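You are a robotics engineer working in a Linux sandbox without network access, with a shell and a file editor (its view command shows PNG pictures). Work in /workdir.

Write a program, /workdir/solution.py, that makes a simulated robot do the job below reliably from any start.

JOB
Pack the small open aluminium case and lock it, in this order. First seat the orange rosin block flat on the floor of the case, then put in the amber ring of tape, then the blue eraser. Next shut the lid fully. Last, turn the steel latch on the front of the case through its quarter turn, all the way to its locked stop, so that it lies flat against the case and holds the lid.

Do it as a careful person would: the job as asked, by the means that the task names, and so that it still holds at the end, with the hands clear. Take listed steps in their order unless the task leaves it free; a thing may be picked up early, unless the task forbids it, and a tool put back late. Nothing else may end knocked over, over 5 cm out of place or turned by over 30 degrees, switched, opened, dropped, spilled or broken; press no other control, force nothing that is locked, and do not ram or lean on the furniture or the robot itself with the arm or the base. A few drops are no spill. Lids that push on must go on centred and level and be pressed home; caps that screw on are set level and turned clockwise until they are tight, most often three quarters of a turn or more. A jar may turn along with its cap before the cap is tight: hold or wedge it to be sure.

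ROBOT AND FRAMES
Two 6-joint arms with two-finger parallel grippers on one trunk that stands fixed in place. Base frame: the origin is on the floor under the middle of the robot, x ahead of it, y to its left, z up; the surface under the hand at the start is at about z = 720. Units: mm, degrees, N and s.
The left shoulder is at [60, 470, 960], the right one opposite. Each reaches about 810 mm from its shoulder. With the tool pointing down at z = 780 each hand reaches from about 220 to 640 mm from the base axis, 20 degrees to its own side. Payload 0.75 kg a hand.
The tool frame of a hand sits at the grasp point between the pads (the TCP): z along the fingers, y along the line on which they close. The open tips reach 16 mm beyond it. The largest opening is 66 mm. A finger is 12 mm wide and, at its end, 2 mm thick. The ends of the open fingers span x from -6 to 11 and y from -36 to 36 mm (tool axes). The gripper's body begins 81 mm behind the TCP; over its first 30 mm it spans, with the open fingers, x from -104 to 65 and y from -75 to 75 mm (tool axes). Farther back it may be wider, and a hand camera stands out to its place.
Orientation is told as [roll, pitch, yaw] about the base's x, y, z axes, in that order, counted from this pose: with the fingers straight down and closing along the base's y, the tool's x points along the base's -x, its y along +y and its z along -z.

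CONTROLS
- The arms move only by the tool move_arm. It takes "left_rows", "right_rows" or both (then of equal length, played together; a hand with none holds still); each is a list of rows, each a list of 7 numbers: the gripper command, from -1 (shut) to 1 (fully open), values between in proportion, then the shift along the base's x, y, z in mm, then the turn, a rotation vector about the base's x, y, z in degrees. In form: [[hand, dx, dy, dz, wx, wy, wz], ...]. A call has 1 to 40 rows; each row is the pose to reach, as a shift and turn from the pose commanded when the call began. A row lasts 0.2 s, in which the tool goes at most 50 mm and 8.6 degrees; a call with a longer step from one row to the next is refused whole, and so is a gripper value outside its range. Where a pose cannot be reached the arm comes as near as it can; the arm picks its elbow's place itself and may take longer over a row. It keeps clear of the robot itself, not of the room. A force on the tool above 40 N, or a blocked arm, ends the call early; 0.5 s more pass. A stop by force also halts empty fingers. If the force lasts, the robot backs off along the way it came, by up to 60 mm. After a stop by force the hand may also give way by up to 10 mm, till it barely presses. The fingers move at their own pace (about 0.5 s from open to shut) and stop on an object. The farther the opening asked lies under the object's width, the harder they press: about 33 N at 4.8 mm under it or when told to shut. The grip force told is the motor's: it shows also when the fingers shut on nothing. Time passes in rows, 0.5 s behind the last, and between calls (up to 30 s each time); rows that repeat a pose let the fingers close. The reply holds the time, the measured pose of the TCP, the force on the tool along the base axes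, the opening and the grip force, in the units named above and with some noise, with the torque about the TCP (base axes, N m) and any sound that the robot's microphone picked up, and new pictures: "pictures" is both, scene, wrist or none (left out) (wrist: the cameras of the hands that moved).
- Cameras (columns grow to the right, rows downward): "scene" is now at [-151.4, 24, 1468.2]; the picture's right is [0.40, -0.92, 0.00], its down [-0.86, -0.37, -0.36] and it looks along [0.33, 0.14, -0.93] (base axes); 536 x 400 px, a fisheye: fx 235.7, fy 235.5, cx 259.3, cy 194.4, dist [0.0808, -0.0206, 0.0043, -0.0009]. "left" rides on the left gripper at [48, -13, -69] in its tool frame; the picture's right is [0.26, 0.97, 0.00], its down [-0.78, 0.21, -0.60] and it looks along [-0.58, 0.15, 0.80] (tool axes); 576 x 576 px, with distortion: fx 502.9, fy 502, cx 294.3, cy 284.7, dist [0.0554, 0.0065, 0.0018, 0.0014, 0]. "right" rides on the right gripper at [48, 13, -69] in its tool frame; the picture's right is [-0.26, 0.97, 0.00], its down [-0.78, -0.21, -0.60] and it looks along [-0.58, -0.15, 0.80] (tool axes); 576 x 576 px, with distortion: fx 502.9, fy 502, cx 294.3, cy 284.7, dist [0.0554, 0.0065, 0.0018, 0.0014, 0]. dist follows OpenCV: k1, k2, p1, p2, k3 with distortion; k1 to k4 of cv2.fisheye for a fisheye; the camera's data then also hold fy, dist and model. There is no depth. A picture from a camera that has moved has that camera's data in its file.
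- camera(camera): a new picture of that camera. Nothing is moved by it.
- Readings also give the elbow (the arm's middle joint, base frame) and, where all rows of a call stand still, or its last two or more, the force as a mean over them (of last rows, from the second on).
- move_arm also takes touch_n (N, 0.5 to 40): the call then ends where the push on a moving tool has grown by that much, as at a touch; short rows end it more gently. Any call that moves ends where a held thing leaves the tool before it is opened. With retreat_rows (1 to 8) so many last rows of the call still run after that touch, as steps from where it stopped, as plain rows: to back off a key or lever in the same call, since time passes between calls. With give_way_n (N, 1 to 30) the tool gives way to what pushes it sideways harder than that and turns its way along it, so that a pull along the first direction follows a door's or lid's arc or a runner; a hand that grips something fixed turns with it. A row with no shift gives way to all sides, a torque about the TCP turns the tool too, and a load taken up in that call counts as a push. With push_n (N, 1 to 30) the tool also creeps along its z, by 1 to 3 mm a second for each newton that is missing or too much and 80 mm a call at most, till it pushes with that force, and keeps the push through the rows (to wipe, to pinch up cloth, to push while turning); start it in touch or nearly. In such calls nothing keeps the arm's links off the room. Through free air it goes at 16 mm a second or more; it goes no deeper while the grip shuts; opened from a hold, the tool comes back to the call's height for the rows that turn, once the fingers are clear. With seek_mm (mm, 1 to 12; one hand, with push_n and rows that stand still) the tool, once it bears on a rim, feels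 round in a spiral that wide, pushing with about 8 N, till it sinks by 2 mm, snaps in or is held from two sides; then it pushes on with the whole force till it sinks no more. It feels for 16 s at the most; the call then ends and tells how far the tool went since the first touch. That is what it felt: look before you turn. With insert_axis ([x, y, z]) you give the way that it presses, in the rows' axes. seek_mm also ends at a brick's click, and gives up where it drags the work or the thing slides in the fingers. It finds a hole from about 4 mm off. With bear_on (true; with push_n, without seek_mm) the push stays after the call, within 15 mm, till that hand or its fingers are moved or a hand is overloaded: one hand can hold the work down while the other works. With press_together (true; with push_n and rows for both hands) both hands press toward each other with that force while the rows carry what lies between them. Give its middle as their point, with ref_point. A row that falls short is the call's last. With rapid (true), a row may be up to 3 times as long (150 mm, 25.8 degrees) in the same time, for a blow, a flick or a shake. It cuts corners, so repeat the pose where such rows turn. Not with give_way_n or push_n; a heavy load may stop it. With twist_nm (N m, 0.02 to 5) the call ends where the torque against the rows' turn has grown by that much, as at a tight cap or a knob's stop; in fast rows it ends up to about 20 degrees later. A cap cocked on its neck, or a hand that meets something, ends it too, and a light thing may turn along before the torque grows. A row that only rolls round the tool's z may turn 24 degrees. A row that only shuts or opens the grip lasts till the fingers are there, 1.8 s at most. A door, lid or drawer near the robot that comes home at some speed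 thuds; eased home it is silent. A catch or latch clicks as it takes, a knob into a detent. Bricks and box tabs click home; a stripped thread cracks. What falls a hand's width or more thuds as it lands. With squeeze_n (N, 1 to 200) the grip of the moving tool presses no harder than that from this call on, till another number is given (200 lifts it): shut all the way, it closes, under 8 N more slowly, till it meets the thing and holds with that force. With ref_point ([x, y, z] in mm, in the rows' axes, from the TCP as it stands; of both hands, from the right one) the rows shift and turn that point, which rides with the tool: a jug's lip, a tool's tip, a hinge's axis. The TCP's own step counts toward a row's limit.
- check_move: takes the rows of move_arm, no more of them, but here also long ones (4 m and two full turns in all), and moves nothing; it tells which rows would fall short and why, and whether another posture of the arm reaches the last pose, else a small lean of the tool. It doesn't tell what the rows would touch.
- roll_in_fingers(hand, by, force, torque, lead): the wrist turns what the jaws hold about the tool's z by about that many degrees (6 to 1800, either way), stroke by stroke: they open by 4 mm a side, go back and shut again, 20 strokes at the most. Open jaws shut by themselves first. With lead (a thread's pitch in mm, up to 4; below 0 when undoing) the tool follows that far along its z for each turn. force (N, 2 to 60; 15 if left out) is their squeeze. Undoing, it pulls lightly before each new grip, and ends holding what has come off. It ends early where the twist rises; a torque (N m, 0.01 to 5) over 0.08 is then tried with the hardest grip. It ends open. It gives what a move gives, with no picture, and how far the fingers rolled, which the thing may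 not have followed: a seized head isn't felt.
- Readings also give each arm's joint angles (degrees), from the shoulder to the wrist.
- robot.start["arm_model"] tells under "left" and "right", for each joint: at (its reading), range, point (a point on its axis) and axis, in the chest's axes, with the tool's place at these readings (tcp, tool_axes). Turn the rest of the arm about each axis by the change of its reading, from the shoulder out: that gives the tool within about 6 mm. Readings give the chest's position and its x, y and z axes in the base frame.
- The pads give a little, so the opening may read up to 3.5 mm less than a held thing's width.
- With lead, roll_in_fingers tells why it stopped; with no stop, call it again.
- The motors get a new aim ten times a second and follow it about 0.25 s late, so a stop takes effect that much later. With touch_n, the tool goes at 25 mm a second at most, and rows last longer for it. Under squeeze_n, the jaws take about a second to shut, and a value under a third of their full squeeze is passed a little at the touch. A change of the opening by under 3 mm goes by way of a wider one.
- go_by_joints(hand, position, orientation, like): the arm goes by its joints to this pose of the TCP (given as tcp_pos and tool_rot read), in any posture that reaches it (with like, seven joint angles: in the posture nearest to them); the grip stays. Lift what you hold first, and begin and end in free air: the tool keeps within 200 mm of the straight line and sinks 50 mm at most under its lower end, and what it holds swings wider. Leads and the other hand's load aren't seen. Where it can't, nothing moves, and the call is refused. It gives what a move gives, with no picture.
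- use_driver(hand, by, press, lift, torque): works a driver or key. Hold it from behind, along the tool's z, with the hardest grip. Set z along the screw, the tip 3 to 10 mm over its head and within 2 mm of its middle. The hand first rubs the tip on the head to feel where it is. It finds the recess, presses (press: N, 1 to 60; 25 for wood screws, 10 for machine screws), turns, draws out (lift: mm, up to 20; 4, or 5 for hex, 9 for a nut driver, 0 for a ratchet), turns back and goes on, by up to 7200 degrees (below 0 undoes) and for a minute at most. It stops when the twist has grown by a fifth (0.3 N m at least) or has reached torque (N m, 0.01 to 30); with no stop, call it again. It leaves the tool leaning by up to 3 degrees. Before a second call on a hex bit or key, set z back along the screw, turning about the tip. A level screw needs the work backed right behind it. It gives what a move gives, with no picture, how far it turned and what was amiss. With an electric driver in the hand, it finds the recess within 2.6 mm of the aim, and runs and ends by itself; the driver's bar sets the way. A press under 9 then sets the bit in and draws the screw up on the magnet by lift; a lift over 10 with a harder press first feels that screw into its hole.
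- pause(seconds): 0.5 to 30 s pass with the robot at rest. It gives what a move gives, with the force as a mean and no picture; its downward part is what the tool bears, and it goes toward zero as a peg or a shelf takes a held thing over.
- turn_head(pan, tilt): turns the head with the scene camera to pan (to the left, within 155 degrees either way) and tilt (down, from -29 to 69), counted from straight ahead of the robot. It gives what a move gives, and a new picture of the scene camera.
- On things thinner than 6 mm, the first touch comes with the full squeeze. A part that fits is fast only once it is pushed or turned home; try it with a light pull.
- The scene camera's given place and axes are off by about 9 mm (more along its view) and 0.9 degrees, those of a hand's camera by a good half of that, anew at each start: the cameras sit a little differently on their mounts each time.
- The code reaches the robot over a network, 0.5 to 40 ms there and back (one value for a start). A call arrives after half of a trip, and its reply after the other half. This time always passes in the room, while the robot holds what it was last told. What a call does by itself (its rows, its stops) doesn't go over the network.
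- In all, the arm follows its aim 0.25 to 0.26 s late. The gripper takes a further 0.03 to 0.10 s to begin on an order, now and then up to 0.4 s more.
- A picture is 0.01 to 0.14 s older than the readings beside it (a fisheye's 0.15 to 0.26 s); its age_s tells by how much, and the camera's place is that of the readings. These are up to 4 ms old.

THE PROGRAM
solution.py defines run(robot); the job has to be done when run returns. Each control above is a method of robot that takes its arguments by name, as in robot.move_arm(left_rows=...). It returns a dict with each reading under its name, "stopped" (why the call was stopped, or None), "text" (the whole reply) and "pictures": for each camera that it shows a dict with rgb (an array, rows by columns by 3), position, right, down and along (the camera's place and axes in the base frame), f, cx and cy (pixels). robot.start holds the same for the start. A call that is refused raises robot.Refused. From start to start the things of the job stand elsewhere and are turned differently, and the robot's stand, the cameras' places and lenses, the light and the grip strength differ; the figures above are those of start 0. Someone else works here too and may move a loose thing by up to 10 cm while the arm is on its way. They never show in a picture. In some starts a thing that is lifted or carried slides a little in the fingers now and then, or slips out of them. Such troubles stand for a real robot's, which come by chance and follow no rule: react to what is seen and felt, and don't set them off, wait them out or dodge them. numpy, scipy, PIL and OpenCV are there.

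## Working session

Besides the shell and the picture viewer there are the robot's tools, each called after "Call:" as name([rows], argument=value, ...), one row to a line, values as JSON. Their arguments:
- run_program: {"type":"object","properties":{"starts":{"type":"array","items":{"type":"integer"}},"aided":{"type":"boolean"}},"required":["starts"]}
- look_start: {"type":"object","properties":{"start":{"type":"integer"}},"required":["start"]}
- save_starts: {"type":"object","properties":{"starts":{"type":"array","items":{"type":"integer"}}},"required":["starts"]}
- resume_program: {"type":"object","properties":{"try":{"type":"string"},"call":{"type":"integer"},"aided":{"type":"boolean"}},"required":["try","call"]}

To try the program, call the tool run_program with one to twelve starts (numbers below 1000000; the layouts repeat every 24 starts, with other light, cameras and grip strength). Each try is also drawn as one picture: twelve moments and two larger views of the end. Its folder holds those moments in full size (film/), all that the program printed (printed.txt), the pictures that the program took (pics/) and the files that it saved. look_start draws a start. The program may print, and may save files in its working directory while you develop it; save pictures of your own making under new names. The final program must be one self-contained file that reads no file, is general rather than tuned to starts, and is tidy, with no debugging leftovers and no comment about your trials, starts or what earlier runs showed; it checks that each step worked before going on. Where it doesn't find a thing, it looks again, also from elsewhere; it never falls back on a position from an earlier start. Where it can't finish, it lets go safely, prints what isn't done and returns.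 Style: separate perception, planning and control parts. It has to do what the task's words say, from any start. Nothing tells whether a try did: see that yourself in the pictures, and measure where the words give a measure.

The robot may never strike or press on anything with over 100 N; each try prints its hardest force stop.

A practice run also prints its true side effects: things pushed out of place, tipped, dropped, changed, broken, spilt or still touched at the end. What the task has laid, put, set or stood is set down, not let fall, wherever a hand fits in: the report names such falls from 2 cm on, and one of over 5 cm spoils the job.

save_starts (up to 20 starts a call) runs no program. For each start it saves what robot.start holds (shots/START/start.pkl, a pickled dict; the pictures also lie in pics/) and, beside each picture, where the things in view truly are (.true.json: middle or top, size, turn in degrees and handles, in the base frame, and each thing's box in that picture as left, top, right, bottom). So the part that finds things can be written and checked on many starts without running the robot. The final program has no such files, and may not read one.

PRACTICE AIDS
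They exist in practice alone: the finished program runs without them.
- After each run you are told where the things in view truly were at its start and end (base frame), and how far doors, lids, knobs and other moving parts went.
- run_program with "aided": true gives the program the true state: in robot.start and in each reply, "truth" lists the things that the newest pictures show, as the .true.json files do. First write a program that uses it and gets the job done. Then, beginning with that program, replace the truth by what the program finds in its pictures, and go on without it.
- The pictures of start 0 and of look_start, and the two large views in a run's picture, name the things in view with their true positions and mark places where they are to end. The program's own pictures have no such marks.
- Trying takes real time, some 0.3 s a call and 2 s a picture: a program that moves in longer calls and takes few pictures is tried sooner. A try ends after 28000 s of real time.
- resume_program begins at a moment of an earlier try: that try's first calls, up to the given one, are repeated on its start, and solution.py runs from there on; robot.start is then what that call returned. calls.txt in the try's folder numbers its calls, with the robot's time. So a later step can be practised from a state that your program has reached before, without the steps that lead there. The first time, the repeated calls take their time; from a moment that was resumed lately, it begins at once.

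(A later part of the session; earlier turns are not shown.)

Call:
run_program(starts=[64,65,66,67,68,69,70,71,76,80], aided=true)

```text
start 64: the program ran to its end; ended at 291 s after 127 calls; force stops 0; side effects: none; picture: runs/026_start64/film.png
truly, at the start (base frame, mm): rosin block middle [295.0, -82.0, 728.0], turned 90.0 degrees; parts case top [420.0, 0.0, 723.0], turned -90.0 degrees; amber tape roll middle [246.0, 52.0, 726.0], turned -59.0 degrees; blue eraser middle [292.0, 182.0, 724.0], turned 112.0 degrees; parts case lid middle [487.0, 0.0, 805.0], turned to 100.0 degrees (shut 0.0, open 100.0); parts case latch middle [365.0, 0.0, 743.0], turned to 80.0 degrees (shut 0.0, open 80.0); navy curtain middle [524.0, -482.0, 1033.0], its own corners [[504.0, -649.0, 153.0], [533.0, -308.0, 154.0], [537.0, -305.0, 1910.0], [519.0, -650.0, 1910.0]], 2% lying open; aluminium parts case middle [420.0, 0.0, 745.0], turned -90.0 degrees; alcohol bottle cap middle [669.0, -152.0, 822.0], turned 72.0 degrees; toothpick pot cap middle [659.0, -226.0, 784.0], turned 90.0 degrees; toothpick middle [650.0, -229.0, 753.0], turned 90.0 degrees; toothpick middle [654.0, -222.0, 753.0], turned 90.0 degrees; toothpick middle [655.0, -215.0, 753.0], turned 90.0 degrees; glass screen guard middle [552.0, 171.0, 720.0], turned 142.0 degrees; toothpick pot middle [659.0, -226.0, 752.0], turned 90.0 degrees; toothpick middle [664.0, -236.0, 753.0], turned 90.0 degrees
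truly, at the end (base frame, mm): parts case lid middle [427.0, -6.0, 792.0], turned to -0.0 degrees (shut 0.0, open 100.0); parts case latch middle [384.0, -3.0, 756.0], turned to 0.1 degrees (shut 0.0, open 80.0); steel parts dish middle [490.0, 455.0, 728.0], turned 90.0 degrees; repair book cover middle [545.0, 338.0, 734.0], turned to -0.0 degrees (shut 0.0, open 180.0); repair book middle [545.0, 338.0, 727.0], turned 86.0 degrees; navy curtain middle [524.0, -482.0, 1033.0], its own corners [[504.0, -649.0, 153.0], [533.0, -308.0, 154.0], [537.0, -305.0, 1910.0], [519.0, -650.0, 1910.0]], 2% lying open; glass screen guard middle [552.0, 171.0, 720.0], turned 142.0 degrees; heating mat plug middle [440.0, 640.0, 753.0], turned 90.0 degrees; parts case handle middle [411.0, -5.0, 806.0], turned to -0.0 degrees (shut 0.0, open 178.0); aluminium parts case middle [427.0, -6.0, 745.0], turned -93.0 degrees; toothpick pot cap middle [659.0, -226.0, 784.0], turned 90.0 degrees; white wiping rag middle [643.0, 213.0, 724.0], its own corners [[643.0, 114.0, 721.0], [579.0, 206.0, 721.0], [646.0, 307.0, 721.0], [581.0, 221.0, 723.0]], 58% lying open; desk lamp cord middle [661.0, 427.0, 731.0]; alcohol bottle cap middle [669.0, -152.0, 822.0], turned 72.0 degrees; alcohol bottle middle [669.0, -152.0, 766.0], turned 72.0 degrees; sealed cleaner tin middle [629.0, 73.0, 788.0], turned 83.0 degrees
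truly, parts that move: parts case lid turns from 0 (shut) to 100 (open) degrees: 100 at the start, -0 to 100 on the way, -0 at the end; parts case latch turns from 0 (shut) to 80 (open) degrees: 80 at the start, 0.1 to 80 on the way, 0.1 at the end; repair book cover turns from 0 (shut) to 180 (open) degrees: -0 at the start, -0 to -0 on the way, -0 at the end; parts case handle turns from 0 (shut) to 178 (open) degrees: 0 at the start, 0 to 0.1 on the way, -0 at the end; nipper handle turns from 0 (shut) to 28 (open) degrees: -0 at the start, -0 to -0 on the way, -0 at the end; lamp lower arm turns from -15 (shut) to 35 (open) degrees: -0 at the start, -0 to -0 on the way, -0 at the end
The case is packed, shut and locked.

start 65: the program ran to its end; ended at 405 s after 168 calls; force stops 0; side effects: none; picture: runs/026_start65/film.png
truly, at the start (base frame, mm): rosin block middle [416.0, -220.0, 728.0], turned -106.0 degrees; parts case top [520.0, 0.0, 723.0], turned -90.0 degrees; amber tape roll middle [289.0, -25.0, 726.0], turned -25.0 degrees; blue eraser middle [483.0, 234.0, 724.0], turned -131.0 degrees; parts case lid middle [587.0, 0.0, 805.0], turned to 100.0 degrees (shut 0.0, open 100.0); parts case latch middle [465.0, 0.0, 743.0], turned to 80.0 degrees (shut 0.0, open 80.0); aluminium parts case middle [520.0, 0.0, 745.0], turned -90.0 degrees; parts case handle middle [604.0, 0.0, 817.0], turned to 0.0 degrees (shut 0.0, open 178.0); glass screen guard middle [652.0, 171.0, 720.0], turned 142.0 degrees
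truly, at the end (base frame, mm): parts case lid middle [522.0, -2.0, 792.0], turned to -0.0 degrees (shut 0.0, open 100.0); parts case latch middle [480.0, -1.0, 756.0], turned to 0.1 degrees (shut 0.0, open 80.0); steel parts dish middle [590.0, 455.0, 728.0], turned 90.0 degrees; navy curtain middle [624.0, -482.0, 1033.0], its own corners [[604.0, -649.0, 153.0], [633.0, -308.0, 154.0], [637.0, -305.0, 1910.0], [619.0, -650.0, 1910.0]], 2% lying open; repair book cover middle [645.0, 338.0, 734.0], turned to -0.0 degrees (shut 0.0, open 180.0); repair book middle [645.0, 338.0, 727.0], turned 86.0 degrees; heating mat plug middle [540.0, 640.0, 753.0], turned 90.0 degrees; parts case handle middle [507.0, -2.0, 806.0], turned to -0.0 degrees (shut 0.0, open 178.0); glass screen guard middle [652.0, 171.0, 720.0], turned 142.0 degrees; aluminium parts case middle [522.0, -2.0, 745.0], turned -91.0 degrees
truly, parts that move: parts case lid turns from 0 (shut) to 100 (open) degrees: 100 at the start, -0 to 100 on the way, -0 at the end; parts case latch turns from 0 (shut) to 80 (open) degrees: 80 at the start, 0.1 to 80 on the way, 0.1 at the end; parts case handle turns from 0 (shut) to 178 (open) degrees: 0 at the start, 0 to 0.5 on the way, -0 at the end; repair book cover turns from 0 (shut) to 180 (open) degrees: -0 at the start, -0 to -0 on the way, -0 at the end; nipper handle turns from 0 (shut) to 28 (open) degrees: -0 at the start, -0 to -0 on the way, -0 at the end; lamp lower arm turns from -15 (shut) to 35 (open) degrees: -0 at the start, -0 to -0 on the way, -0 at the end; lamp swivel turns from -70 (shut) to 70 (open) degrees: -0 at the start, -0 to -0 on the way, -0 at the end
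the rosin block is no longer where it was; trying again
the rosin block does not go in as it is held; trying again
the rosin block does not go in as it is held; trying again
The case is packed, shut and locked.

start 66: the program ran to its end; ended at 284 s after 120 calls; force stops 0; side effects: none; picture: runs/026_start66/film.png
truly, at the start (base frame, mm): rosin block middle [282.0, -163.0, 728.0], turned 77.0 degrees; parts case top [420.0, 50.0, 723.0], turned -90.0 degrees; amber tape roll middle [246.0, -62.0, 726.0], turned 132.0 degrees; parts case lid middle [487.0, 50.0, 805.0], turned to 100.0 degrees (shut 0.0, open 100.0); parts case latch middle [365.0, 50.0, 743.0], turned to 80.0 degrees (shut 0.0, open 80.0); parts case handle middle [504.0, 50.0, 817.0], turned to 0.0 degrees (shut 0.0, open 178.0); aluminium parts case middle [420.0, 50.0, 745.0], turned -90.0 degrees; sealed cleaner tin middle [629.0, 123.0, 788.0], turned 83.0 degrees; glass screen guard middle [552.0, 221.0, 720.0], turned 142.0 degrees; navy curtain middle [524.0, -432.0, 1033.0], its own corners [[504.0, -599.0, 153.0], [533.0, -258.0, 154.0], [537.0, -255.0, 1910.0], [519.0, -600.0, 1910.0]], 2% lying open
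truly, at the end (base frame, mm): parts case lid middle [423.0, 47.0, 792.0], turned to -0.0 degrees (shut 0.0, open 100.0); parts case latch middle [381.0, 48.0, 756.0], turned to 0.1 degrees (shut 0.0, open 80.0); navy curtain middle [524.0, -432.0, 1033.0], its own corners [[504.0, -599.0, 153.0], [533.0, -258.0, 154.0], [537.0, -255.0, 1910.0], [519.0, -600.0, 1910.0]], 2% lying open; repair book cover middle [545.0, 388.0, 734.0], turned to -0.0 degrees (shut 0.0, open 180.0); repair book middle [545.0, 388.0, 727.0], turned 86.0 degrees; parts case handle middle [408.0, 48.0, 806.0], turned to -0.0 degrees (shut 0.0, open 178.0); glass screen guard middle [552.0, 221.0, 720.0], turned 142.0 degrees; aluminium parts case middle [423.0, 47.0, 745.0], turned -91.0 degrees; desk lamp plug middle [570.0, 570.0, 753.0], turned 90.0 degrees; white wiping rag middle [643.0, 263.0, 724.0], its own corners [[643.0, 164.0, 721.0], [579.0, 256.0, 721.0], [646.0, 357.0, 721.0], [581.0, 271.0, 723.0]], 58% lying open; heating mat plug middle [440.0, 690.0, 753.0], turned 90.0 degrees; sealed cleaner tin middle [629.0, 123.0, 788.0], turned 83.0 degrees; toothpick pot cap middle [659.0, -176.0, 784.0], turned 90.0 degrees; desk lamp cord middle [661.0, 477.0, 731.0]; lamp swivel middle [718.0, 288.0, 767.0], turned to -0.0 degrees (shut -70.0, open 70.0)
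truly, parts that move: parts case lid turns from 0 (shut) to 100 (open) degrees: 100 at the start, -0 to 100 on the way, -0 at the end; parts case latch turns from 0 (shut) to 80 (open) degrees: 80 at the start, 0.1 to 80 on the way, 0.1 at the end; parts case handle turns from 0 (shut) to 178 (open) degrees: 0 at the start, 0 to 0.1 on the way, -0 at the end; repair book cover turns from 0 (shut) to 180 (open) degrees: -0 at the start, -0 to -0 on the way, -0 at the end; nipper handle turns from 0 (shut) to 28 (open) degrees: -0 at the start, -0 to -0 on the way, -0 at the end; lamp swivel turns from -70 (shut) to 70 (open) degrees: -0 at the start, -0 to -0 on the way, -0 at the end
The case is packed, shut and locked.

start 67: the program ran to its end; ended at 339 s after 144 calls; force stops 0; side effects: none; picture: runs/026_start67/film.png
truly, at the start (base frame, mm): rosin block middle [413.0, -232.0, 728.0], turned 50.0 degrees; blue eraser middle [440.0, 107.0, 724.0], turned -171.0 degrees; parts case lid middle [537.0, 0.0, 805.0], turned to 100.0 degrees (shut 0.0, open 100.0); parts case latch middle [415.0, 0.0, 743.0], turned to 80.0 degrees (shut 0.0, open 80.0); parts case handle middle [554.0, 0.0, 817.0], turned to 0.0 degrees (shut 0.0, open 178.0); aluminium parts case middle [470.0, 0.0, 745.0], turned -90.0 degrees; glass screen guard middle [602.0, 171.0, 720.0], turned 142.0 degrees; alcohol bottle cap middle [719.0, -152.0, 822.0], turned 72.0 degrees; navy curtain middle [574.0, -482.0, 1033.0], its own corners [[554.0, -649.0, 153.0], [583.0, -308.0, 154.0], [587.0, -305.0, 1910.0], [569.0, -650.0, 1910.0]], 2% lying open; sealed cleaner tin middle [679.0, 73.0, 788.0], turned 83.0 degrees; repair book cover middle [595.0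, 338.0, 734.0], turned to -0.0 degrees (shut 0.0, open 180.0); repair book middle [595.0, 338.0, 727.0], turned 86.0 degrees; toothpick pot cap middle [709.0, -226.0, 784.0], turned 90.0 degrees
truly, at the end (base frame, mm): parts case lid middle [474.0, -4.0, 792.0], turned to -0.0 degrees (shut 0.0, open 100.0); parts case latch middle [432.0, -3.0, 756.0], turned to 0.1 degrees (shut 0.0, open 80.0); repair book cover middle [595.0, 338.0, 734.0], turned to -0.0 degrees (shut 0.0, open 180.0); repair book middle [595.0, 338.0, 727.0], turned 86.0 degrees; navy curtain middle [574.0, -482.0, 1033.0], its own corners [[554.0, -649.0, 153.0], [583.0, -308.0, 154.0], [587.0, -305.0, 1910.0], [569.0, -650.0, 1910.0]], 2% lying open; heating mat plug middle [490.0, 640.0, 753.0], turned 90.0 degrees; parts case handle middle [459.0, -4.0, 806.0], turned to -0.0 degrees (shut 0.0, open 178.0); glass screen guard middle [602.0, 171.0, 720.0], turned 142.0 degrees; aluminium parts case middle [474.0, -4.0, 745.0], turned -92.0 degrees; toothpick pot cap middle [709.0, -226.0, 784.0], turned 90.0 degrees; white wiping rag middle [693.0, 213.0, 724.0], its own corners [[693.0, 114.0, 721.0], [629.0, 206.0, 721.0], [696.0, 307.0, 721.0], [631.0, 221.0, 723.0]], 58% lying open; toothpick middle [704.0, -222.0, 753.0], turned 90.0 degrees; toothpick middle [705.0, -215.0, 753.0], turned 90.0 degrees; desk lamp cord middle [711.0, 427.0, 731.0]
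truly, parts that move: parts case lid turns from 0 (shut) to 100 (open) degrees: 100 at the start, -0 to 100 on the way, -0 at the end; parts case latch turns from 0 (shut) to 80 (open) degrees: 80 at the start, 0.1 to 80 on the way, 0.1 at the end; parts case handle turns from 0 (shut) to 178 (open) degrees: 0 at the start, 0 to 0.1 on the way, -0 at the end; repair book cover turns from 0 (shut) to 180 (open) degrees: -0 at the start, -0 to -0 on the way, -0 at the end; nipper handle turns from 0 (shut) to 28 (open) degrees: -0 at the start, -0 to -0 on the way, -0 at the end; lamp lower arm turns from -15 (shut) to 35 (open) degrees: -0 at the start, -0 to -0 on the way, -0 at the end
the rosin block does not go in as it is held; trying again
The case is packed, shut and locked.

start 68: the program ran to its end; ended at 291 s after 119 calls; force stops 0; side effects: none; picture: runs/026_start68/film.png
truly, at the start (base frame, mm): rosin block middle [365.0, -162.0, 728.0], turned -76.0 degrees; parts case top [470.0, 0.0, 723.0], turned -90.0 degrees; amber tape roll middle [264.0, -49.0, 726.0], turned -97.0 degrees; blue eraser middle [391.0, 255.0, 724.0], turned -83.0 degrees; parts case lid middle [537.0, 0.0, 805.0], turned to 100.0 degrees (shut 0.0, open 100.0); parts case latch middle [415.0, 0.0, 743.0], turned to 80.0 degrees (shut 0.0, open 80.0); parts case handle middle [554.0, 0.0, 817.0], turned to 0.0 degrees (shut 0.0, open 178.0); aluminium parts case middle [470.0, 0.0, 745.0], turned -90.0 degrees; glass screen guard middle [602.0, 171.0, 720.0], turned 142.0 degrees; sealed cleaner tin middle [679.0, 73.0, 788.0], turned 83.0 degrees; repair book cover middle [595.0, 338.0, 734.0], turned to -0.0 degrees (shut 0.0, open 180.0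); repair book middle [595.0, 338.0, 727.0], turned 86.0 degrees; phone display middle [727.0, 67.0, 792.0], turned 173.0 degrees; lamp lower arm middle [789.0, 208.0, 942.0], turned to -0.0 degrees (shut -15.0, open 35.0); white wiping rag middle [693.0, 213.0, 724.0], its own corners [[693.0, 114.0, 721.0], [629.0, 206.0, 721.0], [696.0, 307.0, 721.0], [631.0, 221.0, 723.0]], 58% lying open; steel parts dish middle [540.0, 455.0, 728.0], turned 90.0 degrees
truly, at the end (base frame, mm): parts case lid middle [474.0, -4.0, 792.0], turned to -0.0 degrees (shut 0.0, open 100.0); parts case latch middle [431.0, -2.0, 756.0], turned to 0.1 degrees (shut 0.0, open 80.0); repair book cover middle [595.0, 338.0, 734.0], turned to -0.0 degrees (shut 0.0, open 180.0); navy curtain middle [574.0, -482.0, 1033.0], its own corners [[554.0, -649.0, 153.0], [583.0, -308.0, 154.0], [587.0, -305.0, 1910.0], [569.0, -650.0, 1910.0]], 2% lying open; repair book middle [595.0, 338.0, 727.0], turned 86.0 degrees; heating mat plug middle [490.0, 640.0, 753.0], turned 90.0 degrees; parts case handle middle [458.0, -3.0, 806.0], turned to -0.0 degrees (shut 0.0, open 178.0); glass screen guard middle [602.0, 171.0, 720.0], turned 142.0 degrees; aluminium parts case middle [474.0, -4.0, 745.0], turned -92.0 degrees; toothpick middle [700.0, -229.0, 753.0], turned 90.0 degrees; toothpick pot cap middle [709.0, -226.0, 784.0], turned 90.0 degrees; white wiping rag middle [693.0, 213.0, 724.0], its own corners [[693.0, 114.0, 721.0], [629.0, 206.0, 721.0], [696.0, 307.0, 721.0], [631.0, 221.0, 723.0]], 58% lying open; toothpick middle [706.0, -230.0, 753.0], turned 90.0 degrees; toothpick middle [704.0, -222.0, 753.0], turned 90.0 degrees
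truly, parts that move: parts case lid turns from 0 (shut) to 100 (open) degrees: 100 at the start, -0 to 100 on the way, -0 at the end; parts case latch turns from 0 (shut) to 80 (open) degrees: 80 at the start, 0.1 to 80 on the way, 0.1 at the end; parts case handle turns from 0 (shut) to 178 (open) degrees: 0 at the start, 0 to 0.1 on the way, -0 at the end; repair book cover turns from 0 (shut) to 180 (open) degrees: -0 at the start, -0 to -0 on the way, -0 at the end; lamp lower arm turns from -15 (shut) to 35 (open) degrees: -0 at the start, -0 to -0 on the way, -0 at the end; nipper handle turns from 0 (shut) to 28 (open) degrees: -0 at the start, -0 to -0 on the way, -0 at the end
The case is packed, shut and locked.

start 69: the program ran to its end; ended at 289 s after 123 calls; force stops 0; side effects: none; picture: runs/026_start69/film.png
truly, at the start (base frame, mm): rosin block middle [349.0, -269.0, 728.0], turned 10.0 degrees; parts case top [420.0, -50.0, 723.0], turned -90.0 degrees; amber tape roll middle [363.0, 69.0, 726.0], turned -132.0 degrees; blue eraser middle [227.0, 61.0, 724.0], turned 65.0 degrees; parts case lid middle [487.0, -50.0, 805.0], turned to 100.0 degrees (shut 0.0, open 100.0); parts case latch middle [365.0, -50.0, 743.0], turned to 80.0 degrees (shut 0.0, open 80.0); aluminium parts case middle [420.0, -50.0, 745.0], turned -90.0 degrees; navy curtain middle [525.0, -532.0, 1033.0], its own corners [[505.0, -699.0, 153.0], [533.0, -358.0, 154.0], [537.0, -355.0, 1910.0], [519.0, -700.0, 1910.0]], 2% lying open; alcohol bottle cap middle [669.0, -202.0, 822.0], turned 72.0 degrees; glass screen guard middle [552.0, 121.0, 720.0], turned 142.0 degrees; sealed cleaner tin middle [629.0, 24.0, 788.0], turned 83.0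 degrees; toothpick pot cap middle [659.0, -276.0, 784.0], turned 90.0 degrees; toothpick middle [650.0, -279.0, 753.0], turned 90.0 degrees; toothpick middle [654.0, -272.0, 753.0], turned 90.0 degrees; toothpick middle [655.0, -265.0, 753.0], turned 90.0 degrees; alcohol bottle middle [669.0, -202.0, 766.0], turned 72.0 degrees
truly, at the end (base frame, mm): parts case lid middle [425.0, -54.0, 792.0], turned to -0.0 degrees (shut 0.0, open 100.0); parts case latch middle [382.0, -53.0, 756.0], turned to 0.1 degrees (shut 0.0, open 80.0); steel parts dish middle [490.0, 405.0, 728.0], turned 90.0 degrees; repair book cover middle [545.0, 288.0, 734.0], turned to -0.0 degrees (shut 0.0, open 180.0); repair book middle [545.0, 288.0, 727.0], turned 86.0 degrees; heating mat plug middle [440.0, 590.0, 753.0], turned 90.0 degrees; parts case handle middle [409.0, -54.0, 806.0], turned to -0.0 degrees (shut 0.0, open 178.0); navy curtain middle [525.0, -532.0, 1033.0], its own corners [[505.0, -699.0, 153.0], [533.0, -358.0, 154.0], [537.0, -355.0, 1910.0], [519.0, -700.0, 1910.0]], 2% lying open; aluminium parts case middle [425.0, -54.0, 745.0], turned -92.0 degrees; toothpick pot cap middle [659.0, -276.0, 784.0], turned 90.0 degrees; toothpick middle [650.0, -279.0, 753.0], turned 90.0 degrees; toothpick middle [654.0, -272.0, 753.0], turned 90.0 degrees; toothpick middle [656.0, -280.0, 753.0], turned 90.0 degrees; toothpick middle [655.0, -265.0, 753.0], turned 90.0 degrees; toothpick middle [659.0, -272.0, 753.0], turned 90.0 degrees; toothpick pot middle [659.0, -276.0, 752.0], turned 90.0 degrees
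truly, parts that move: parts case lid turns from 0 (shut) to 100 (open) degrees: 100 at the start, -0 to 100 on the way, -0 at the end; parts case latch turns from 0 (shut) to 80 (open) degrees: 80 at the start, 0.1 to 80 on the way, 0.1 at the end; repair book cover turns from 0 (shut) to 180 (open) degrees: -0 at the start, -0 to -0 on the way, -0 at the end; parts case handle turns from 0 (shut) to 178 (open) degrees: 0 at the start, 0 to 0.1 on the way, -0 at the end; nipper handle turns from 0 (shut) to 28 (open) degrees: -0 at the start, -0 to -0 on the way, -0 at the end; lamp swivel turns from -70 (shut) to 70 (open) degrees: -0 at the start, -0 to -0 on the way, -0 at the end; lamp lower arm turns from -15 (shut) to 35 (open) degrees: -0 at the start, -0 to -0 on the way, -0 at the end
The case is packed, shut and locked.

start 70: the program ran to its end; ended at 286 s after 121 calls; force stops 0; side effects: none; picture: runs/026_start70/film.png
truly, at the start (base frame, mm): rosin block middle [375.0, -198.0, 728.0], turned -32.0 degrees; parts case top [420.0, 50.0, 723.0], turned -90.0 degrees; amber tape roll middle [319.0, 72.0, 726.0], turned 155.0 degrees; blue eraser middle [233.0, 248.0, 724.0], turned 62.0 degrees; parts case lid middle [487.0, 50.0, 805.0], turned to 100.0 degrees (shut 0.0, open 100.0); parts case latch middle [365.0, 50.0, 743.0], turned to 80.0 degrees (shut 0.0, open 80.0); aluminium parts case middle [420.0, 50.0, 745.0], turned -90.0 degrees; glass screen guard middle [552.0, 221.0, 720.0], turned 142.0 degrees; sealed cleaner tin middle [629.0, 124.0, 788.0], turned 83.0 degrees; phone display middle [677.0, 118.0, 792.0], turned 173.0 degrees; repair book cover middle [545.0, 388.0, 734.0], turned to -0.0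 degrees (shut 0.0, open 180.0); navy curtain middle [524.0, -432.0, 1033.0], its own corners [[505.0, -599.0, 153.0], [533.0, -258.0, 154.0], [537.0, -255.0, 1910.0], [519.0, -600.0, 1910.0]], 2% lying open; repair book middle [545.0, 388.0, 727.0], turned 86.0 degrees; lamp lower arm middle [739.0, 258.0, 942.0], turned to -0.0 degrees (shut -15.0, open 35.0); white wiping rag middle [643.0, 263.0, 724.0], its own corners [[643.0, 165.0, 721.0], [578.0, 257.0, 721.0], [646.0, 357.0, 721.0], [581.0, 271.0, 723.0]], 58% lying open; alcohol bottle cap middle [669.0, -102.0, 822.0], turned 72.0 degrees
truly, at the end (base frame, mm): parts case lid middle [427.0, 44.0, 792.0], turned to -0.0 degrees (shut 0.0, open 100.0); parts case latch middle [385.0, 46.0, 756.0], turned to 0.1 degrees (shut 0.0, open 80.0); navy curtain middle [524.0, -432.0, 1033.0], its own corners [[505.0, -599.0, 153.0], [533.0, -258.0, 154.0], [537.0, -255.0, 1910.0], [519.0, -600.0, 1910.0]], 2% lying open; repair book cover middle [545.0, 388.0, 734.0], turned to -0.0 degrees (shut 0.0, open 180.0); repair book middle [545.0, 388.0, 727.0], turned 86.0 degrees; glass screen guard middle [552.0, 221.0, 720.0], turned 142.0 degrees; parts case handle middle [412.0, 45.0, 806.0], turned to -0.0 degrees (shut 0.0, open 178.0); aluminium parts case middle [427.0, 44.0, 745.0], turned -93.0 degrees; desk lamp plug middle [570.0, 570.0, 753.0], turned 90.0 degrees; white wiping rag middle [643.0, 263.0, 724.0], its own corners [[643.0, 165.0, 721.0], [578.0, 257.0, 721.0], [646.0, 357.0, 721.0], [581.0, 271.0, 723.0]], 58% lying open; heating mat plug middle [440.0, 690.0, 753.0], turned 90.0 degrees; toothpick pot cap middle [659.0, -176.0, 784.0], turned 90.0 degrees; sealed cleaner tin middle [629.0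, 124.0, 788.0], turned 83.0 degrees; lamp swivel middle [718.0, 288.0, 767.0], turned to -0.0 degrees (shut -70.0, open 70.0); alcohol bottle cap middle [669.0, -102.0, 822.0], turned 72.0 degrees; nipper handle middle [687.0, 190.0, 728.0], turned to -0.0 degrees (shut 0.0, open 28.0)
truly, parts that move: parts case lid turns from 0 (shut) to 100 (open) degrees: 100 at the start, -0 to 100 on the way, -0 at the end; parts case latch turns from 0 (shut) to 80 (open) degrees: 80 at the start, 0.1 to 80 on the way, 0.1 at the end; repair book cover turns from 0 (shut) to 180 (open) degrees: -0 at the start, -0 to -0 on the way, -0 at the end; lamp lower arm turns from -15 (shut) to 35 (open) degrees: -0 at the start, -0 to -0 on the way, -0 at the end; parts case handle turns from 0 (shut) to 178 (open) degrees: 0 at the start, 0 to 0.2 on the way, -0 at the end; nipper handle turns from 0 (shut) to 28 (open) degrees: -0 at the start, -0 to -0 on the way, -0 at the end; lamp swivel turns from -70 (shut) to 70 (open) degrees: -0 at the start, -0 to -0 on the way, -0 at the end
The case is packed, shut and locked.

start 71: the program ran to its end; ended at 268 s after 118 calls; force stops 0; side effects: none; picture: runs/026_start71/film.png
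truly, at the start (base frame, mm): rosin block middle [322.0, 33.0, 728.0], turned 76.0 degrees; parts case top [420.0, 50.0, 723.0], turned -90.0 degrees; amber tape roll middle [247.0, 96.0, 726.0], turned 85.0 degrees; blue eraser middle [283.0, 162.0, 724.0], turned 172.0 degrees; parts case lid middle [487.0, 50.0, 805.0], turned to 100.0 degrees (shut 0.0, open 100.0); parts case latch middle [365.0, 50.0, 743.0], turned to 80.0 degrees (shut 0.0, open 80.0); repair book cover middle [545.0, 388.0, 734.0], turned to -0.0 degrees (shut 0.0, open 180.0); glass screen guard middle [552.0, 221.0, 720.0], turned 142.0 degrees; repair book middle [545.0, 388.0, 727.0], turned 86.0 degrees; lamp lower arm middle [739.0, 258.0, 942.0], turned to -0.0 degrees (shut -15.0, open 35.0); parts case handle middle [503.0, 50.0, 817.0], turned to 0.0 degrees (shut 0.0, open 178.0); sealed cleaner tin middle [629.0, 124.0, 788.0], turned 83.0 degrees; white wiping rag middle [643.0, 263.0, 724.0], its own corners [[643.0, 165.0, 721.0], [578.0, 257.0, 721.0], [646.0, 357.0, 721.0], [581.0, 271.0, 723.0]], 58% lying open; steel parts dish middle [490.0, 505.0, 728.0], turned 90.0 degrees; aluminium parts case middle [420.0, 50.0, 745.0], turned -90.0 degrees; phone display middle [677.0, 118.0, 792.0], turned 173.0 degrees
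truly, at the end (base frame, mm): parts case lid middle [426.0, 45.0, 792.0], turned to -0.0 degrees (shut 0.0, open 100.0); parts case latch middle [384.0, 47.0, 756.0], turned to 0.1 degrees (shut 0.0, open 80.0); navy curtain middle [524.0, -432.0, 1033.0], its own corners [[505.0, -599.0, 153.0], [533.0, -258.0, 154.0], [537.0, -255.0, 1910.0], [519.0, -600.0, 1910.0]], 2% lying open; repair book cover middle [545.0, 388.0, 734.0], turned to -0.0 degrees (shut 0.0, open 180.0); repair book middle [545.0, 388.0, 727.0], turned 86.0 degrees; glass screen guard middle [552.0, 221.0, 720.0], turned 142.0 degrees; parts case handle middle [411.0, 46.0, 806.0], turned to -0.0 degrees (shut 0.0, open 178.0); aluminium parts case middle [426.0, 45.0, 745.0], turned -93.0 degrees; desk lamp plug middle [570.0, 570.0, 753.0], turned 90.0 degrees; white wiping rag middle [643.0, 263.0, 724.0], its own corners [[643.0, 165.0, 721.0], [578.0, 257.0, 721.0], [646.0, 357.0, 721.0], [581.0, 271.0, 723.0]], 58% lying open; heating mat plug middle [440.0, 690.0, 753.0], turned 90.0 degrees; sealed cleaner tin middle [629.0, 124.0, 788.0], turned 83.0 degrees; toothpick pot cap middle [659.0, -176.0, 784.0], turned 90.0 degrees; lamp swivel middle [718.0, 288.0, 767.0], turned to -0.0 degrees (shut -70.0, open 70.0); nipper handle middle [687.0, 190.0, 728.0], turned to -0.0 degrees (shut 0.0, open 28.0); alcohol bottle cap middle [669.0, -102.0, 822.0], turned 72.0 degrees
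truly, parts that move: parts case lid turns from 0 (shut) to 100 (open) degrees: 100 at the start, -0 to 100 on the way, -0 at the end; parts case latch turns from 0 (shut) to 80 (open) degrees: 80 at the start, 0.1 to 80 on the way, 0.1 at the end; repair book cover turns from 0 (shut) to 180 (open) degrees: -0 at the start, -0 to -0 on the way, -0 at the end; lamp lower arm turns from -15 (shut) to 35 (open) degrees: -0 at the start, -0 to -0 on the way, -0 at the end; parts case handle turns from 0 (shut) to 178 (open) degrees: 0 at the start, 0 to 0.1 on the way, -0 at the end; nipper handle turns from 0 (shut) to 28 (open) degrees: -0 at the start, -0 to -0 on the way, -0 at the end; lamp swivel turns from -70 (shut) to 70 (open) degrees: -0 at the start, -0 to -0 on the way, -0 at the end
The case is packed, shut and locked.

start 76: the program ran to its end; ended at 296 s after 127 calls; force stops 0; side effects: none; picture: runs/026_start76/film.png
truly, at the start (base frame, mm): rosin block middle [321.0, -284.0, 728.0], turned -64.0 degrees; parts case top [470.0, -50.0, 723.0], turned -90.0 degrees; amber tape roll middle [384.0, 76.0, 726.0], turned 50.0 degrees; blue eraser middle [263.0, 35.0, 724.0], turned 82.0 degrees; parts case lid middle [537.0, -50.0, 805.0], turned to 100.0 degrees (shut 0.0, open 100.0); parts case latch middle [415.0, -50.0, 743.0], turned to 80.0 degrees (shut 0.0, open 80.0); parts case handle middle [554.0, -50.0, 817.0], turned to 0.0 degrees (shut 0.0, open 178.0); aluminium parts case middle [470.0, -50.0, 745.0], turned -90.0 degrees; glass screen guard middle [602.0, 121.0, 720.0], turned 142.0 degrees; alcohol bottle cap middle [719.0, -202.0, 822.0], turned 72.0 degrees; navy curtain middle [574.0, -532.0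, 1033.0], its own corners [[554.0, -699.0, 153.0], [583.0, -358.0, 154.0], [587.0, -355.0, 1910.0], [569.0, -700.0, 1910.0]], 2% lying open; toothpick pot cap middle [709.0, -276.0, 784.0], turned 90.0 degrees; sealed cleaner tin middle [679.0, 23.0, 788.0], turned 83.0 degrees; toothpick middle [700.0, -279.0, 753.0], turned 90.0 degrees; toothpick middle [704.0, -272.0, 753.0], turned 90.0 degrees; toothpick middle [705.0, -265.0, 753.0], turned 90.0 degrees
truly, at the end (base frame, mm): parts case top [473.0, -48.0, 723.0], turned -88.0 degrees; parts case lid middle [473.0, -48.0, 792.0], turned to -0.0 degrees (shut 0.0, open 100.0); parts case latch middle [431.0, -50.0, 756.0], turned to 0.1 degrees (shut 0.0, open 80.0); steel parts dish middle [540.0, 405.0, 728.0], turned 90.0 degrees; repair book cover middle [595.0, 288.0, 734.0], turned to -0.0 degrees (shut 0.0, open 180.0); heating mat plug middle [490.0, 590.0, 753.0], turned 90.0 degrees; parts case handle middle [458.0, -49.0, 806.0], turned to -0.0 degrees (shut 0.0, open 178.0); repair book middle [595.0, 288.0, 727.0], turned 86.0 degrees; navy curtain middle [574.0, -532.0, 1033.0], its own corners [[554.0, -699.0, 153.0], [583.0, -358.0, 154.0], [587.0, -355.0, 1910.0], [569.0, -700.0, 1910.0]], 2% lying open; desk lamp plug middle [620.0, 470.0, 753.0], turned 90.0 degrees; aluminium parts case middle [473.0, -48.0, 745.0], turned -88.0 degrees; glass screen guard middle [602.0, 121.0, 720.0], turned 142.0 degrees; toothpick middle [700.0, -279.0, 753.0], turned 90.0 degrees; toothpick pot cap middle [709.0, -276.0, 784.0], turned 90.0 degrees; toothpick middle [704.0, -272.0, 753.0], turned 90.0 degrees; toothpick middle [706.0, -280.0, 753.0], turned 90.0 degrees
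truly, parts that move: parts case lid turns from 0 (shut) to 100 (open) degrees: 100 at the start, -0 to 100 on the way, -0 at the end; parts case latch turns from 0 (shut) to 80 (open) degrees: 80 at the start, 0.1 to 80 on the way, 0.1 at the end; parts case handle turns from 0 (shut) to 178 (open) degrees: 0 at the start, 0 to 0.1 on the way, -0 at the end; repair book cover turns from 0 (shut) to 180 (open) degrees: -0 at the start, -0 to -0 on the way, -0 at the end; nipper handle turns from 0 (shut) to 28 (open) degrees: -0 at the start, -0 to -0 on the way, -0 at the end; lamp lower arm turns from -15 (shut) to 35 (open) degrees: -0 at the start, -0 to -0 on the way, -0 at the end; lamp swivel turns from -70 (shut) to 70 (open) degrees: -0 at the start, -0 to -0 on the way, -0 at the end
The case is packed, shut and locked.

start 80: the program ran to its end; ended at 271 s after 115 calls; force stops 0; side effects: none; picture: runs/026_start80/film.png
truly, at the start (base frame, mm): rosin block middle [266.0, -82.0, 728.0], turned -7.0 degrees; parts case top [420.0, 0.0, 723.0], turned -90.0 degrees; amber tape roll middle [328.0, 35.0, 726.0], turned -133.0 degrees; blue eraser middle [258.0, 160.0, 724.0], turned 36.0 degrees; parts case lid middle [487.0, 0.0, 805.0], turned to 100.0 degrees (shut 0.0, open 100.0); parts case latch middle [365.0, 0.0, 743.0], turned to 80.0 degrees (shut 0.0, open 80.0); parts case handle middle [504.0, 0.0, 817.0], turned to 0.0 degrees (shut 0.0, open 178.0); aluminium parts case middle [420.0, 0.0, 745.0], turned -90.0 degrees; glass screen guard middle [552.0, 171.0, 720.0], turned 142.0 degrees; sealed cleaner tin middle [629.0, 73.0, 788.0], turned 83.0 degrees; alcohol bottle cap middle [669.0, -152.0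, 822.0], turned 72.0 degrees; phone display middle [677.0, 67.0, 792.0], turned 173.0 degrees; repair book cover middle [545.0, 338.0, 734.0], turned to -0.0 degrees (shut 0.0, open 180.0); repair book middle [545.0, 338.0, 727.0], turned 86.0 degrees; toothpick pot cap middle [659.0, -226.0, 784.0], turned 90.0 degrees; navy curtain middle [524.0, -482.0, 1033.0], its own corners [[504.0, -649.0, 153.0], [533.0, -308.0, 154.0], [537.0, -305.0, 1910.0], [519.0, -650.0, 1910.0]], 2% lying open
truly, at the end (base frame, mm): parts case lid middle [424.0, -5.0, 792.0], turned to -0.0 degrees (shut 0.0, open 100.0); parts case latch middle [382.0, -3.0, 756.0], turned to 0.1 degrees (shut 0.0, open 80.0); steel parts dish middle [490.0, 455.0, 728.0], turned 90.0 degrees; repair book cover middle [545.0, 338.0, 734.0], turned to -0.0 degrees (shut 0.0, open 180.0); repair book middle [545.0, 338.0, 727.0], turned 86.0 degrees; navy curtain middle [524.0, -482.0, 1033.0], its own corners [[504.0, -649.0, 153.0], [533.0, -308.0, 154.0], [537.0, -305.0, 1910.0], [519.0, -650.0, 1910.0]], 2% lying open; glass screen guard middle [552.0, 171.0, 720.0], turned 142.0 degrees; heating mat plug middle [440.0, 640.0, 753.0], turned 90.0 degrees; parts case handle middle [409.0, -4.0, 806.0], turned to -0.0 degrees (shut 0.0, open 178.0); aluminium parts case middle [424.0, -5.0, 745.0], turned -93.0 degrees; toothpick pot cap middle [659.0, -226.0, 784.0], turned 90.0 degrees; white wiping rag middle [643.0, 213.0, 724.0], its own corners [[643.0, 114.0, 721.0], [579.0, 206.0, 721.0], [646.0, 307.0, 721.0], [581.0, 221.0, 723.0]], 58% lying open; desk lamp cord middle [661.0, 427.0, 731.0]; alcohol bottle cap middle [669.0, -152.0, 822.0], turned 72.0 degrees; sealed cleaner tin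 middle [629.0, 73.0, 788.0], turned 83.0 degrees; alcohol bottle middle [669.0, -152.0, 766.0], turned 72.0 degrees
truly, parts that move: parts case lid turns from 0 (shut) to 100 (open) degrees: 100 at the start, -0 to 100 on the way, -0 at the end; parts case latch turns from 0 (shut) to 80 (open) degrees: 80 at the start, 0.1 to 80 on the way, 0.1 at the end; parts case handle turns from 0 (shut) to 178 (open) degrees: 0 at the start, 0 to 0.1 on the way, -0 at the end; repair book cover turns from 0 (shut) to 180 (open) degrees: -0 at the start, -0 to -0 on the way, -0 at the end; nipper handle turns from 0 (shut) to 28 (open) degrees: -0 at the start, -0 to -0 on the way, -0 at the end
The case is packed, shut and locked.
```

```bash
cd /workdir && python3 dev/sm.py 026 && wc -l src/*.py && cat runs/026_start65/printed.txt runs/026_start67/printed.txt
```

```text
026_64 mnt 78 78 62 65 63 63 | case 70 cal 2.3 | held 0.84 1.5 3.2 2.7 | take 2.3 low 2.6 | in 79 81  79 | latch 80 -1 tc | rosin ('731', 't0') case 420,0,0 423,-5,-3 427,-6,-3
      Fmax [(28, 63, '82'), (27, 65, '60'), (24, 57, '56')] qmin (5, 56, '51')
      last seen | rosin 429,-4,731 y95 t0 | tape 434,-6,745 y163 t0 | eraser 435,-7,755 y177 t0
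026_65 mnt 76 76 81 | case 87 cal 1.3 | held 0.86 1.1 3.1 1.4 | take 2.1 low 4.9 | in 0/0 0/0 98 88  87 | latch 78 -1 tc | rosin ('731', 't0') case 520,0,0 520,-2,-1 522,-2,-1
      SETBACK the rosin block is no longer where it was
      SETBACK the rosin block does not go in as it is held
      SETBACK the rosin block does not go in as it is held
      Fmax [(33, 39, '93'), (28, 92, '49'), (27, 38, '94')] qmin (10, 35, '89')
      last seen | rosin 529,9,731 y-75 t0 | tape 528,8,745 y-156 t0 | eraser 528,9,755 y147 t0
026_66 mnt 69 69 91 | case 71 cal 1.8 | held 0.81 1.1 3.0 2.8 | take 1.6 low 2.7 | in 88 81  73 | latch 79 -1 tc | rosin ('731', 't0') case 420,50,0 421,47,-1 423,47,-1
      Fmax [(29, 46, '42'), (26, 67, '63'), (23, 69, '23')] qmin (9, 45, '50')
      last seen | rosin 426,56,731 y102 t0 | tape 427,52,745 y-107 t0 | eraser 422,57,755 y1 t0
026_67 mnt 76 76 97 | case 77 cal 0.9 | held 0.81 1.8 3.8 12.0 | take 5.1 low 3.5 | in  0/0 70 78  84 | latch 79 -1 tc | rosin ('731', 't0') case 470,0,0 472,-4,-2 474,-4,-2
      SETBACK the rosin block does not go in as it is held
      Fmax [(29, 61, '118'), (27, 55, '87'), (26, 60, '13')] qmin (6, 48, '42')
      last seen | rosin 482,6,731 y95 t0 | tape 481,7,745 y69 t0 | eraser 476,7,755 y178 t0
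026_68 mnt 88 93 | case 79 cal 1.1 | held 0.87 1.3 3.8 1.7 | take 3.7 low 4.2 | in 64 90  77 | latch 80 -1 tc | rosin ('731', 't0') case 470,0,0 472,-4,-3 474,-4,-2
      Fmax [(27, 64, '74'), (26, 65, '50'), (26, 63, '56')] qmin (9, 46, '40')
      last seen | rosin 478,2,731 y-86 t0 | tape 479,-1,745 y-1 t0 | eraser 479,2,755 y177 t0
026_69 mnt 95 67 67 | case 83 cal 2.1 | held 0.75 2.9 2.8 3.4 | take 1.1 low 3.9 | in 90  90  81 | latch 79 0 tc | rosin ('731', 't0') case 420,-50,0 422,-54,-3 425,-54,-2
      Fmax [(27, 62, '101'), (25, 67, '119'), (25, 60, '118')] qmin (10, 56, '99')
      last seen | rosin 432,-53,731 y88 t0 | tape 440,-50,745 y-172 t0 | eraser 431,-49,755 y179 t0
026_70 mnt 90 85 | case 77 cal 2.4 | held 0.66 3.6 3.3 4.6 | take 2.6 low 5.0 | in 67  83  84 | latch 79 -1 tc | rosin ('731', 't0') case 420,50,0 422,49,0 426,44,-3 427,44,-3
      Fmax [(24, 53, '49'), (23, 63, '5'), (22, 78, '16')] qmin (8, 50, '41')
      last seen | rosin 429,53,731 y101 t0 | tape 431,49,745 y174 t0 | eraser 437,50,755 y178 t0
026_71 mnt 70 70 97 | case 88 cal 1.3 | held 0.85 0.9 1.1 2.2 | take 1.4 low 3.4 | in 91 90  79 | latch 80 -1 tc | rosin ('731', 't0') case 420,50,0 423,46,-3 426,45,-3
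      Fmax [(22, 66, '88'), (22, 65, '85'), (21, 71, '9')] qmin (8, 60, '23')
      last seen | rosin 432,41,731 y81 t0 | tape 432,39,745 y-158 t0 | eraser 429,39,755 y178 t0
026_76 mnt 87 69 69 | case 84 cal 1.3 | held 0.82 0.7 2.4 2.1 | take 2.2 low 4.4 | in 99  88  85 | latch 78 None 0 tc | rosin ('731', 't0') case 470,-50,0 470,-51,0 471,-48,2 473,-48,2
      Fmax [(26, 65, '101'), (26, 64, '57'), (26, 63, '62')] qmin (7, 58, '46')
      last seen | rosin 477,-44,731 y103 t0 | tape 481,-44,745 y21 t0 | eraser 479,-46,755 y2 t0
026_80 mnt 75 75 77 77 | case 84 cal 1.2 | held 0.89 0.9 2.1 2.0 | take 3.2 low 2.6 | in 98 87 81 | latch 79 -1 tc | rosin ('731', 't0') case 420,0,0 423,-5,-3 424,-5,-3
      Fmax [(22, 63, '27'), (22, 56, '46'), (21, 85, '22')] qmin (5, 54, '40')
      last seen | rosin 426,-6,731 y81 t0 | tape 427,-7,745 y-106 t0 | eraser 427,-3,755 y177 t0
  227 src/a_geometry.py
  149 src/b_view.py
   35 src/c_fingers.py
  119 src/d_case.py
  144 src/e_things.py
   48 src/f_calibrate.py
  378 src/k_plan.py
  232 src/m_control.py
  501 src/p_job.py
 1833 total
the rosin block is no longer where it was; trying again
the rosin block does not go in as it is held; trying again
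the rosin block does not go in as it is held; trying again
The case is packed, shut and locked.
the rosin block does not go in as it is held; trying again
The case is packed, shut and locked.
```

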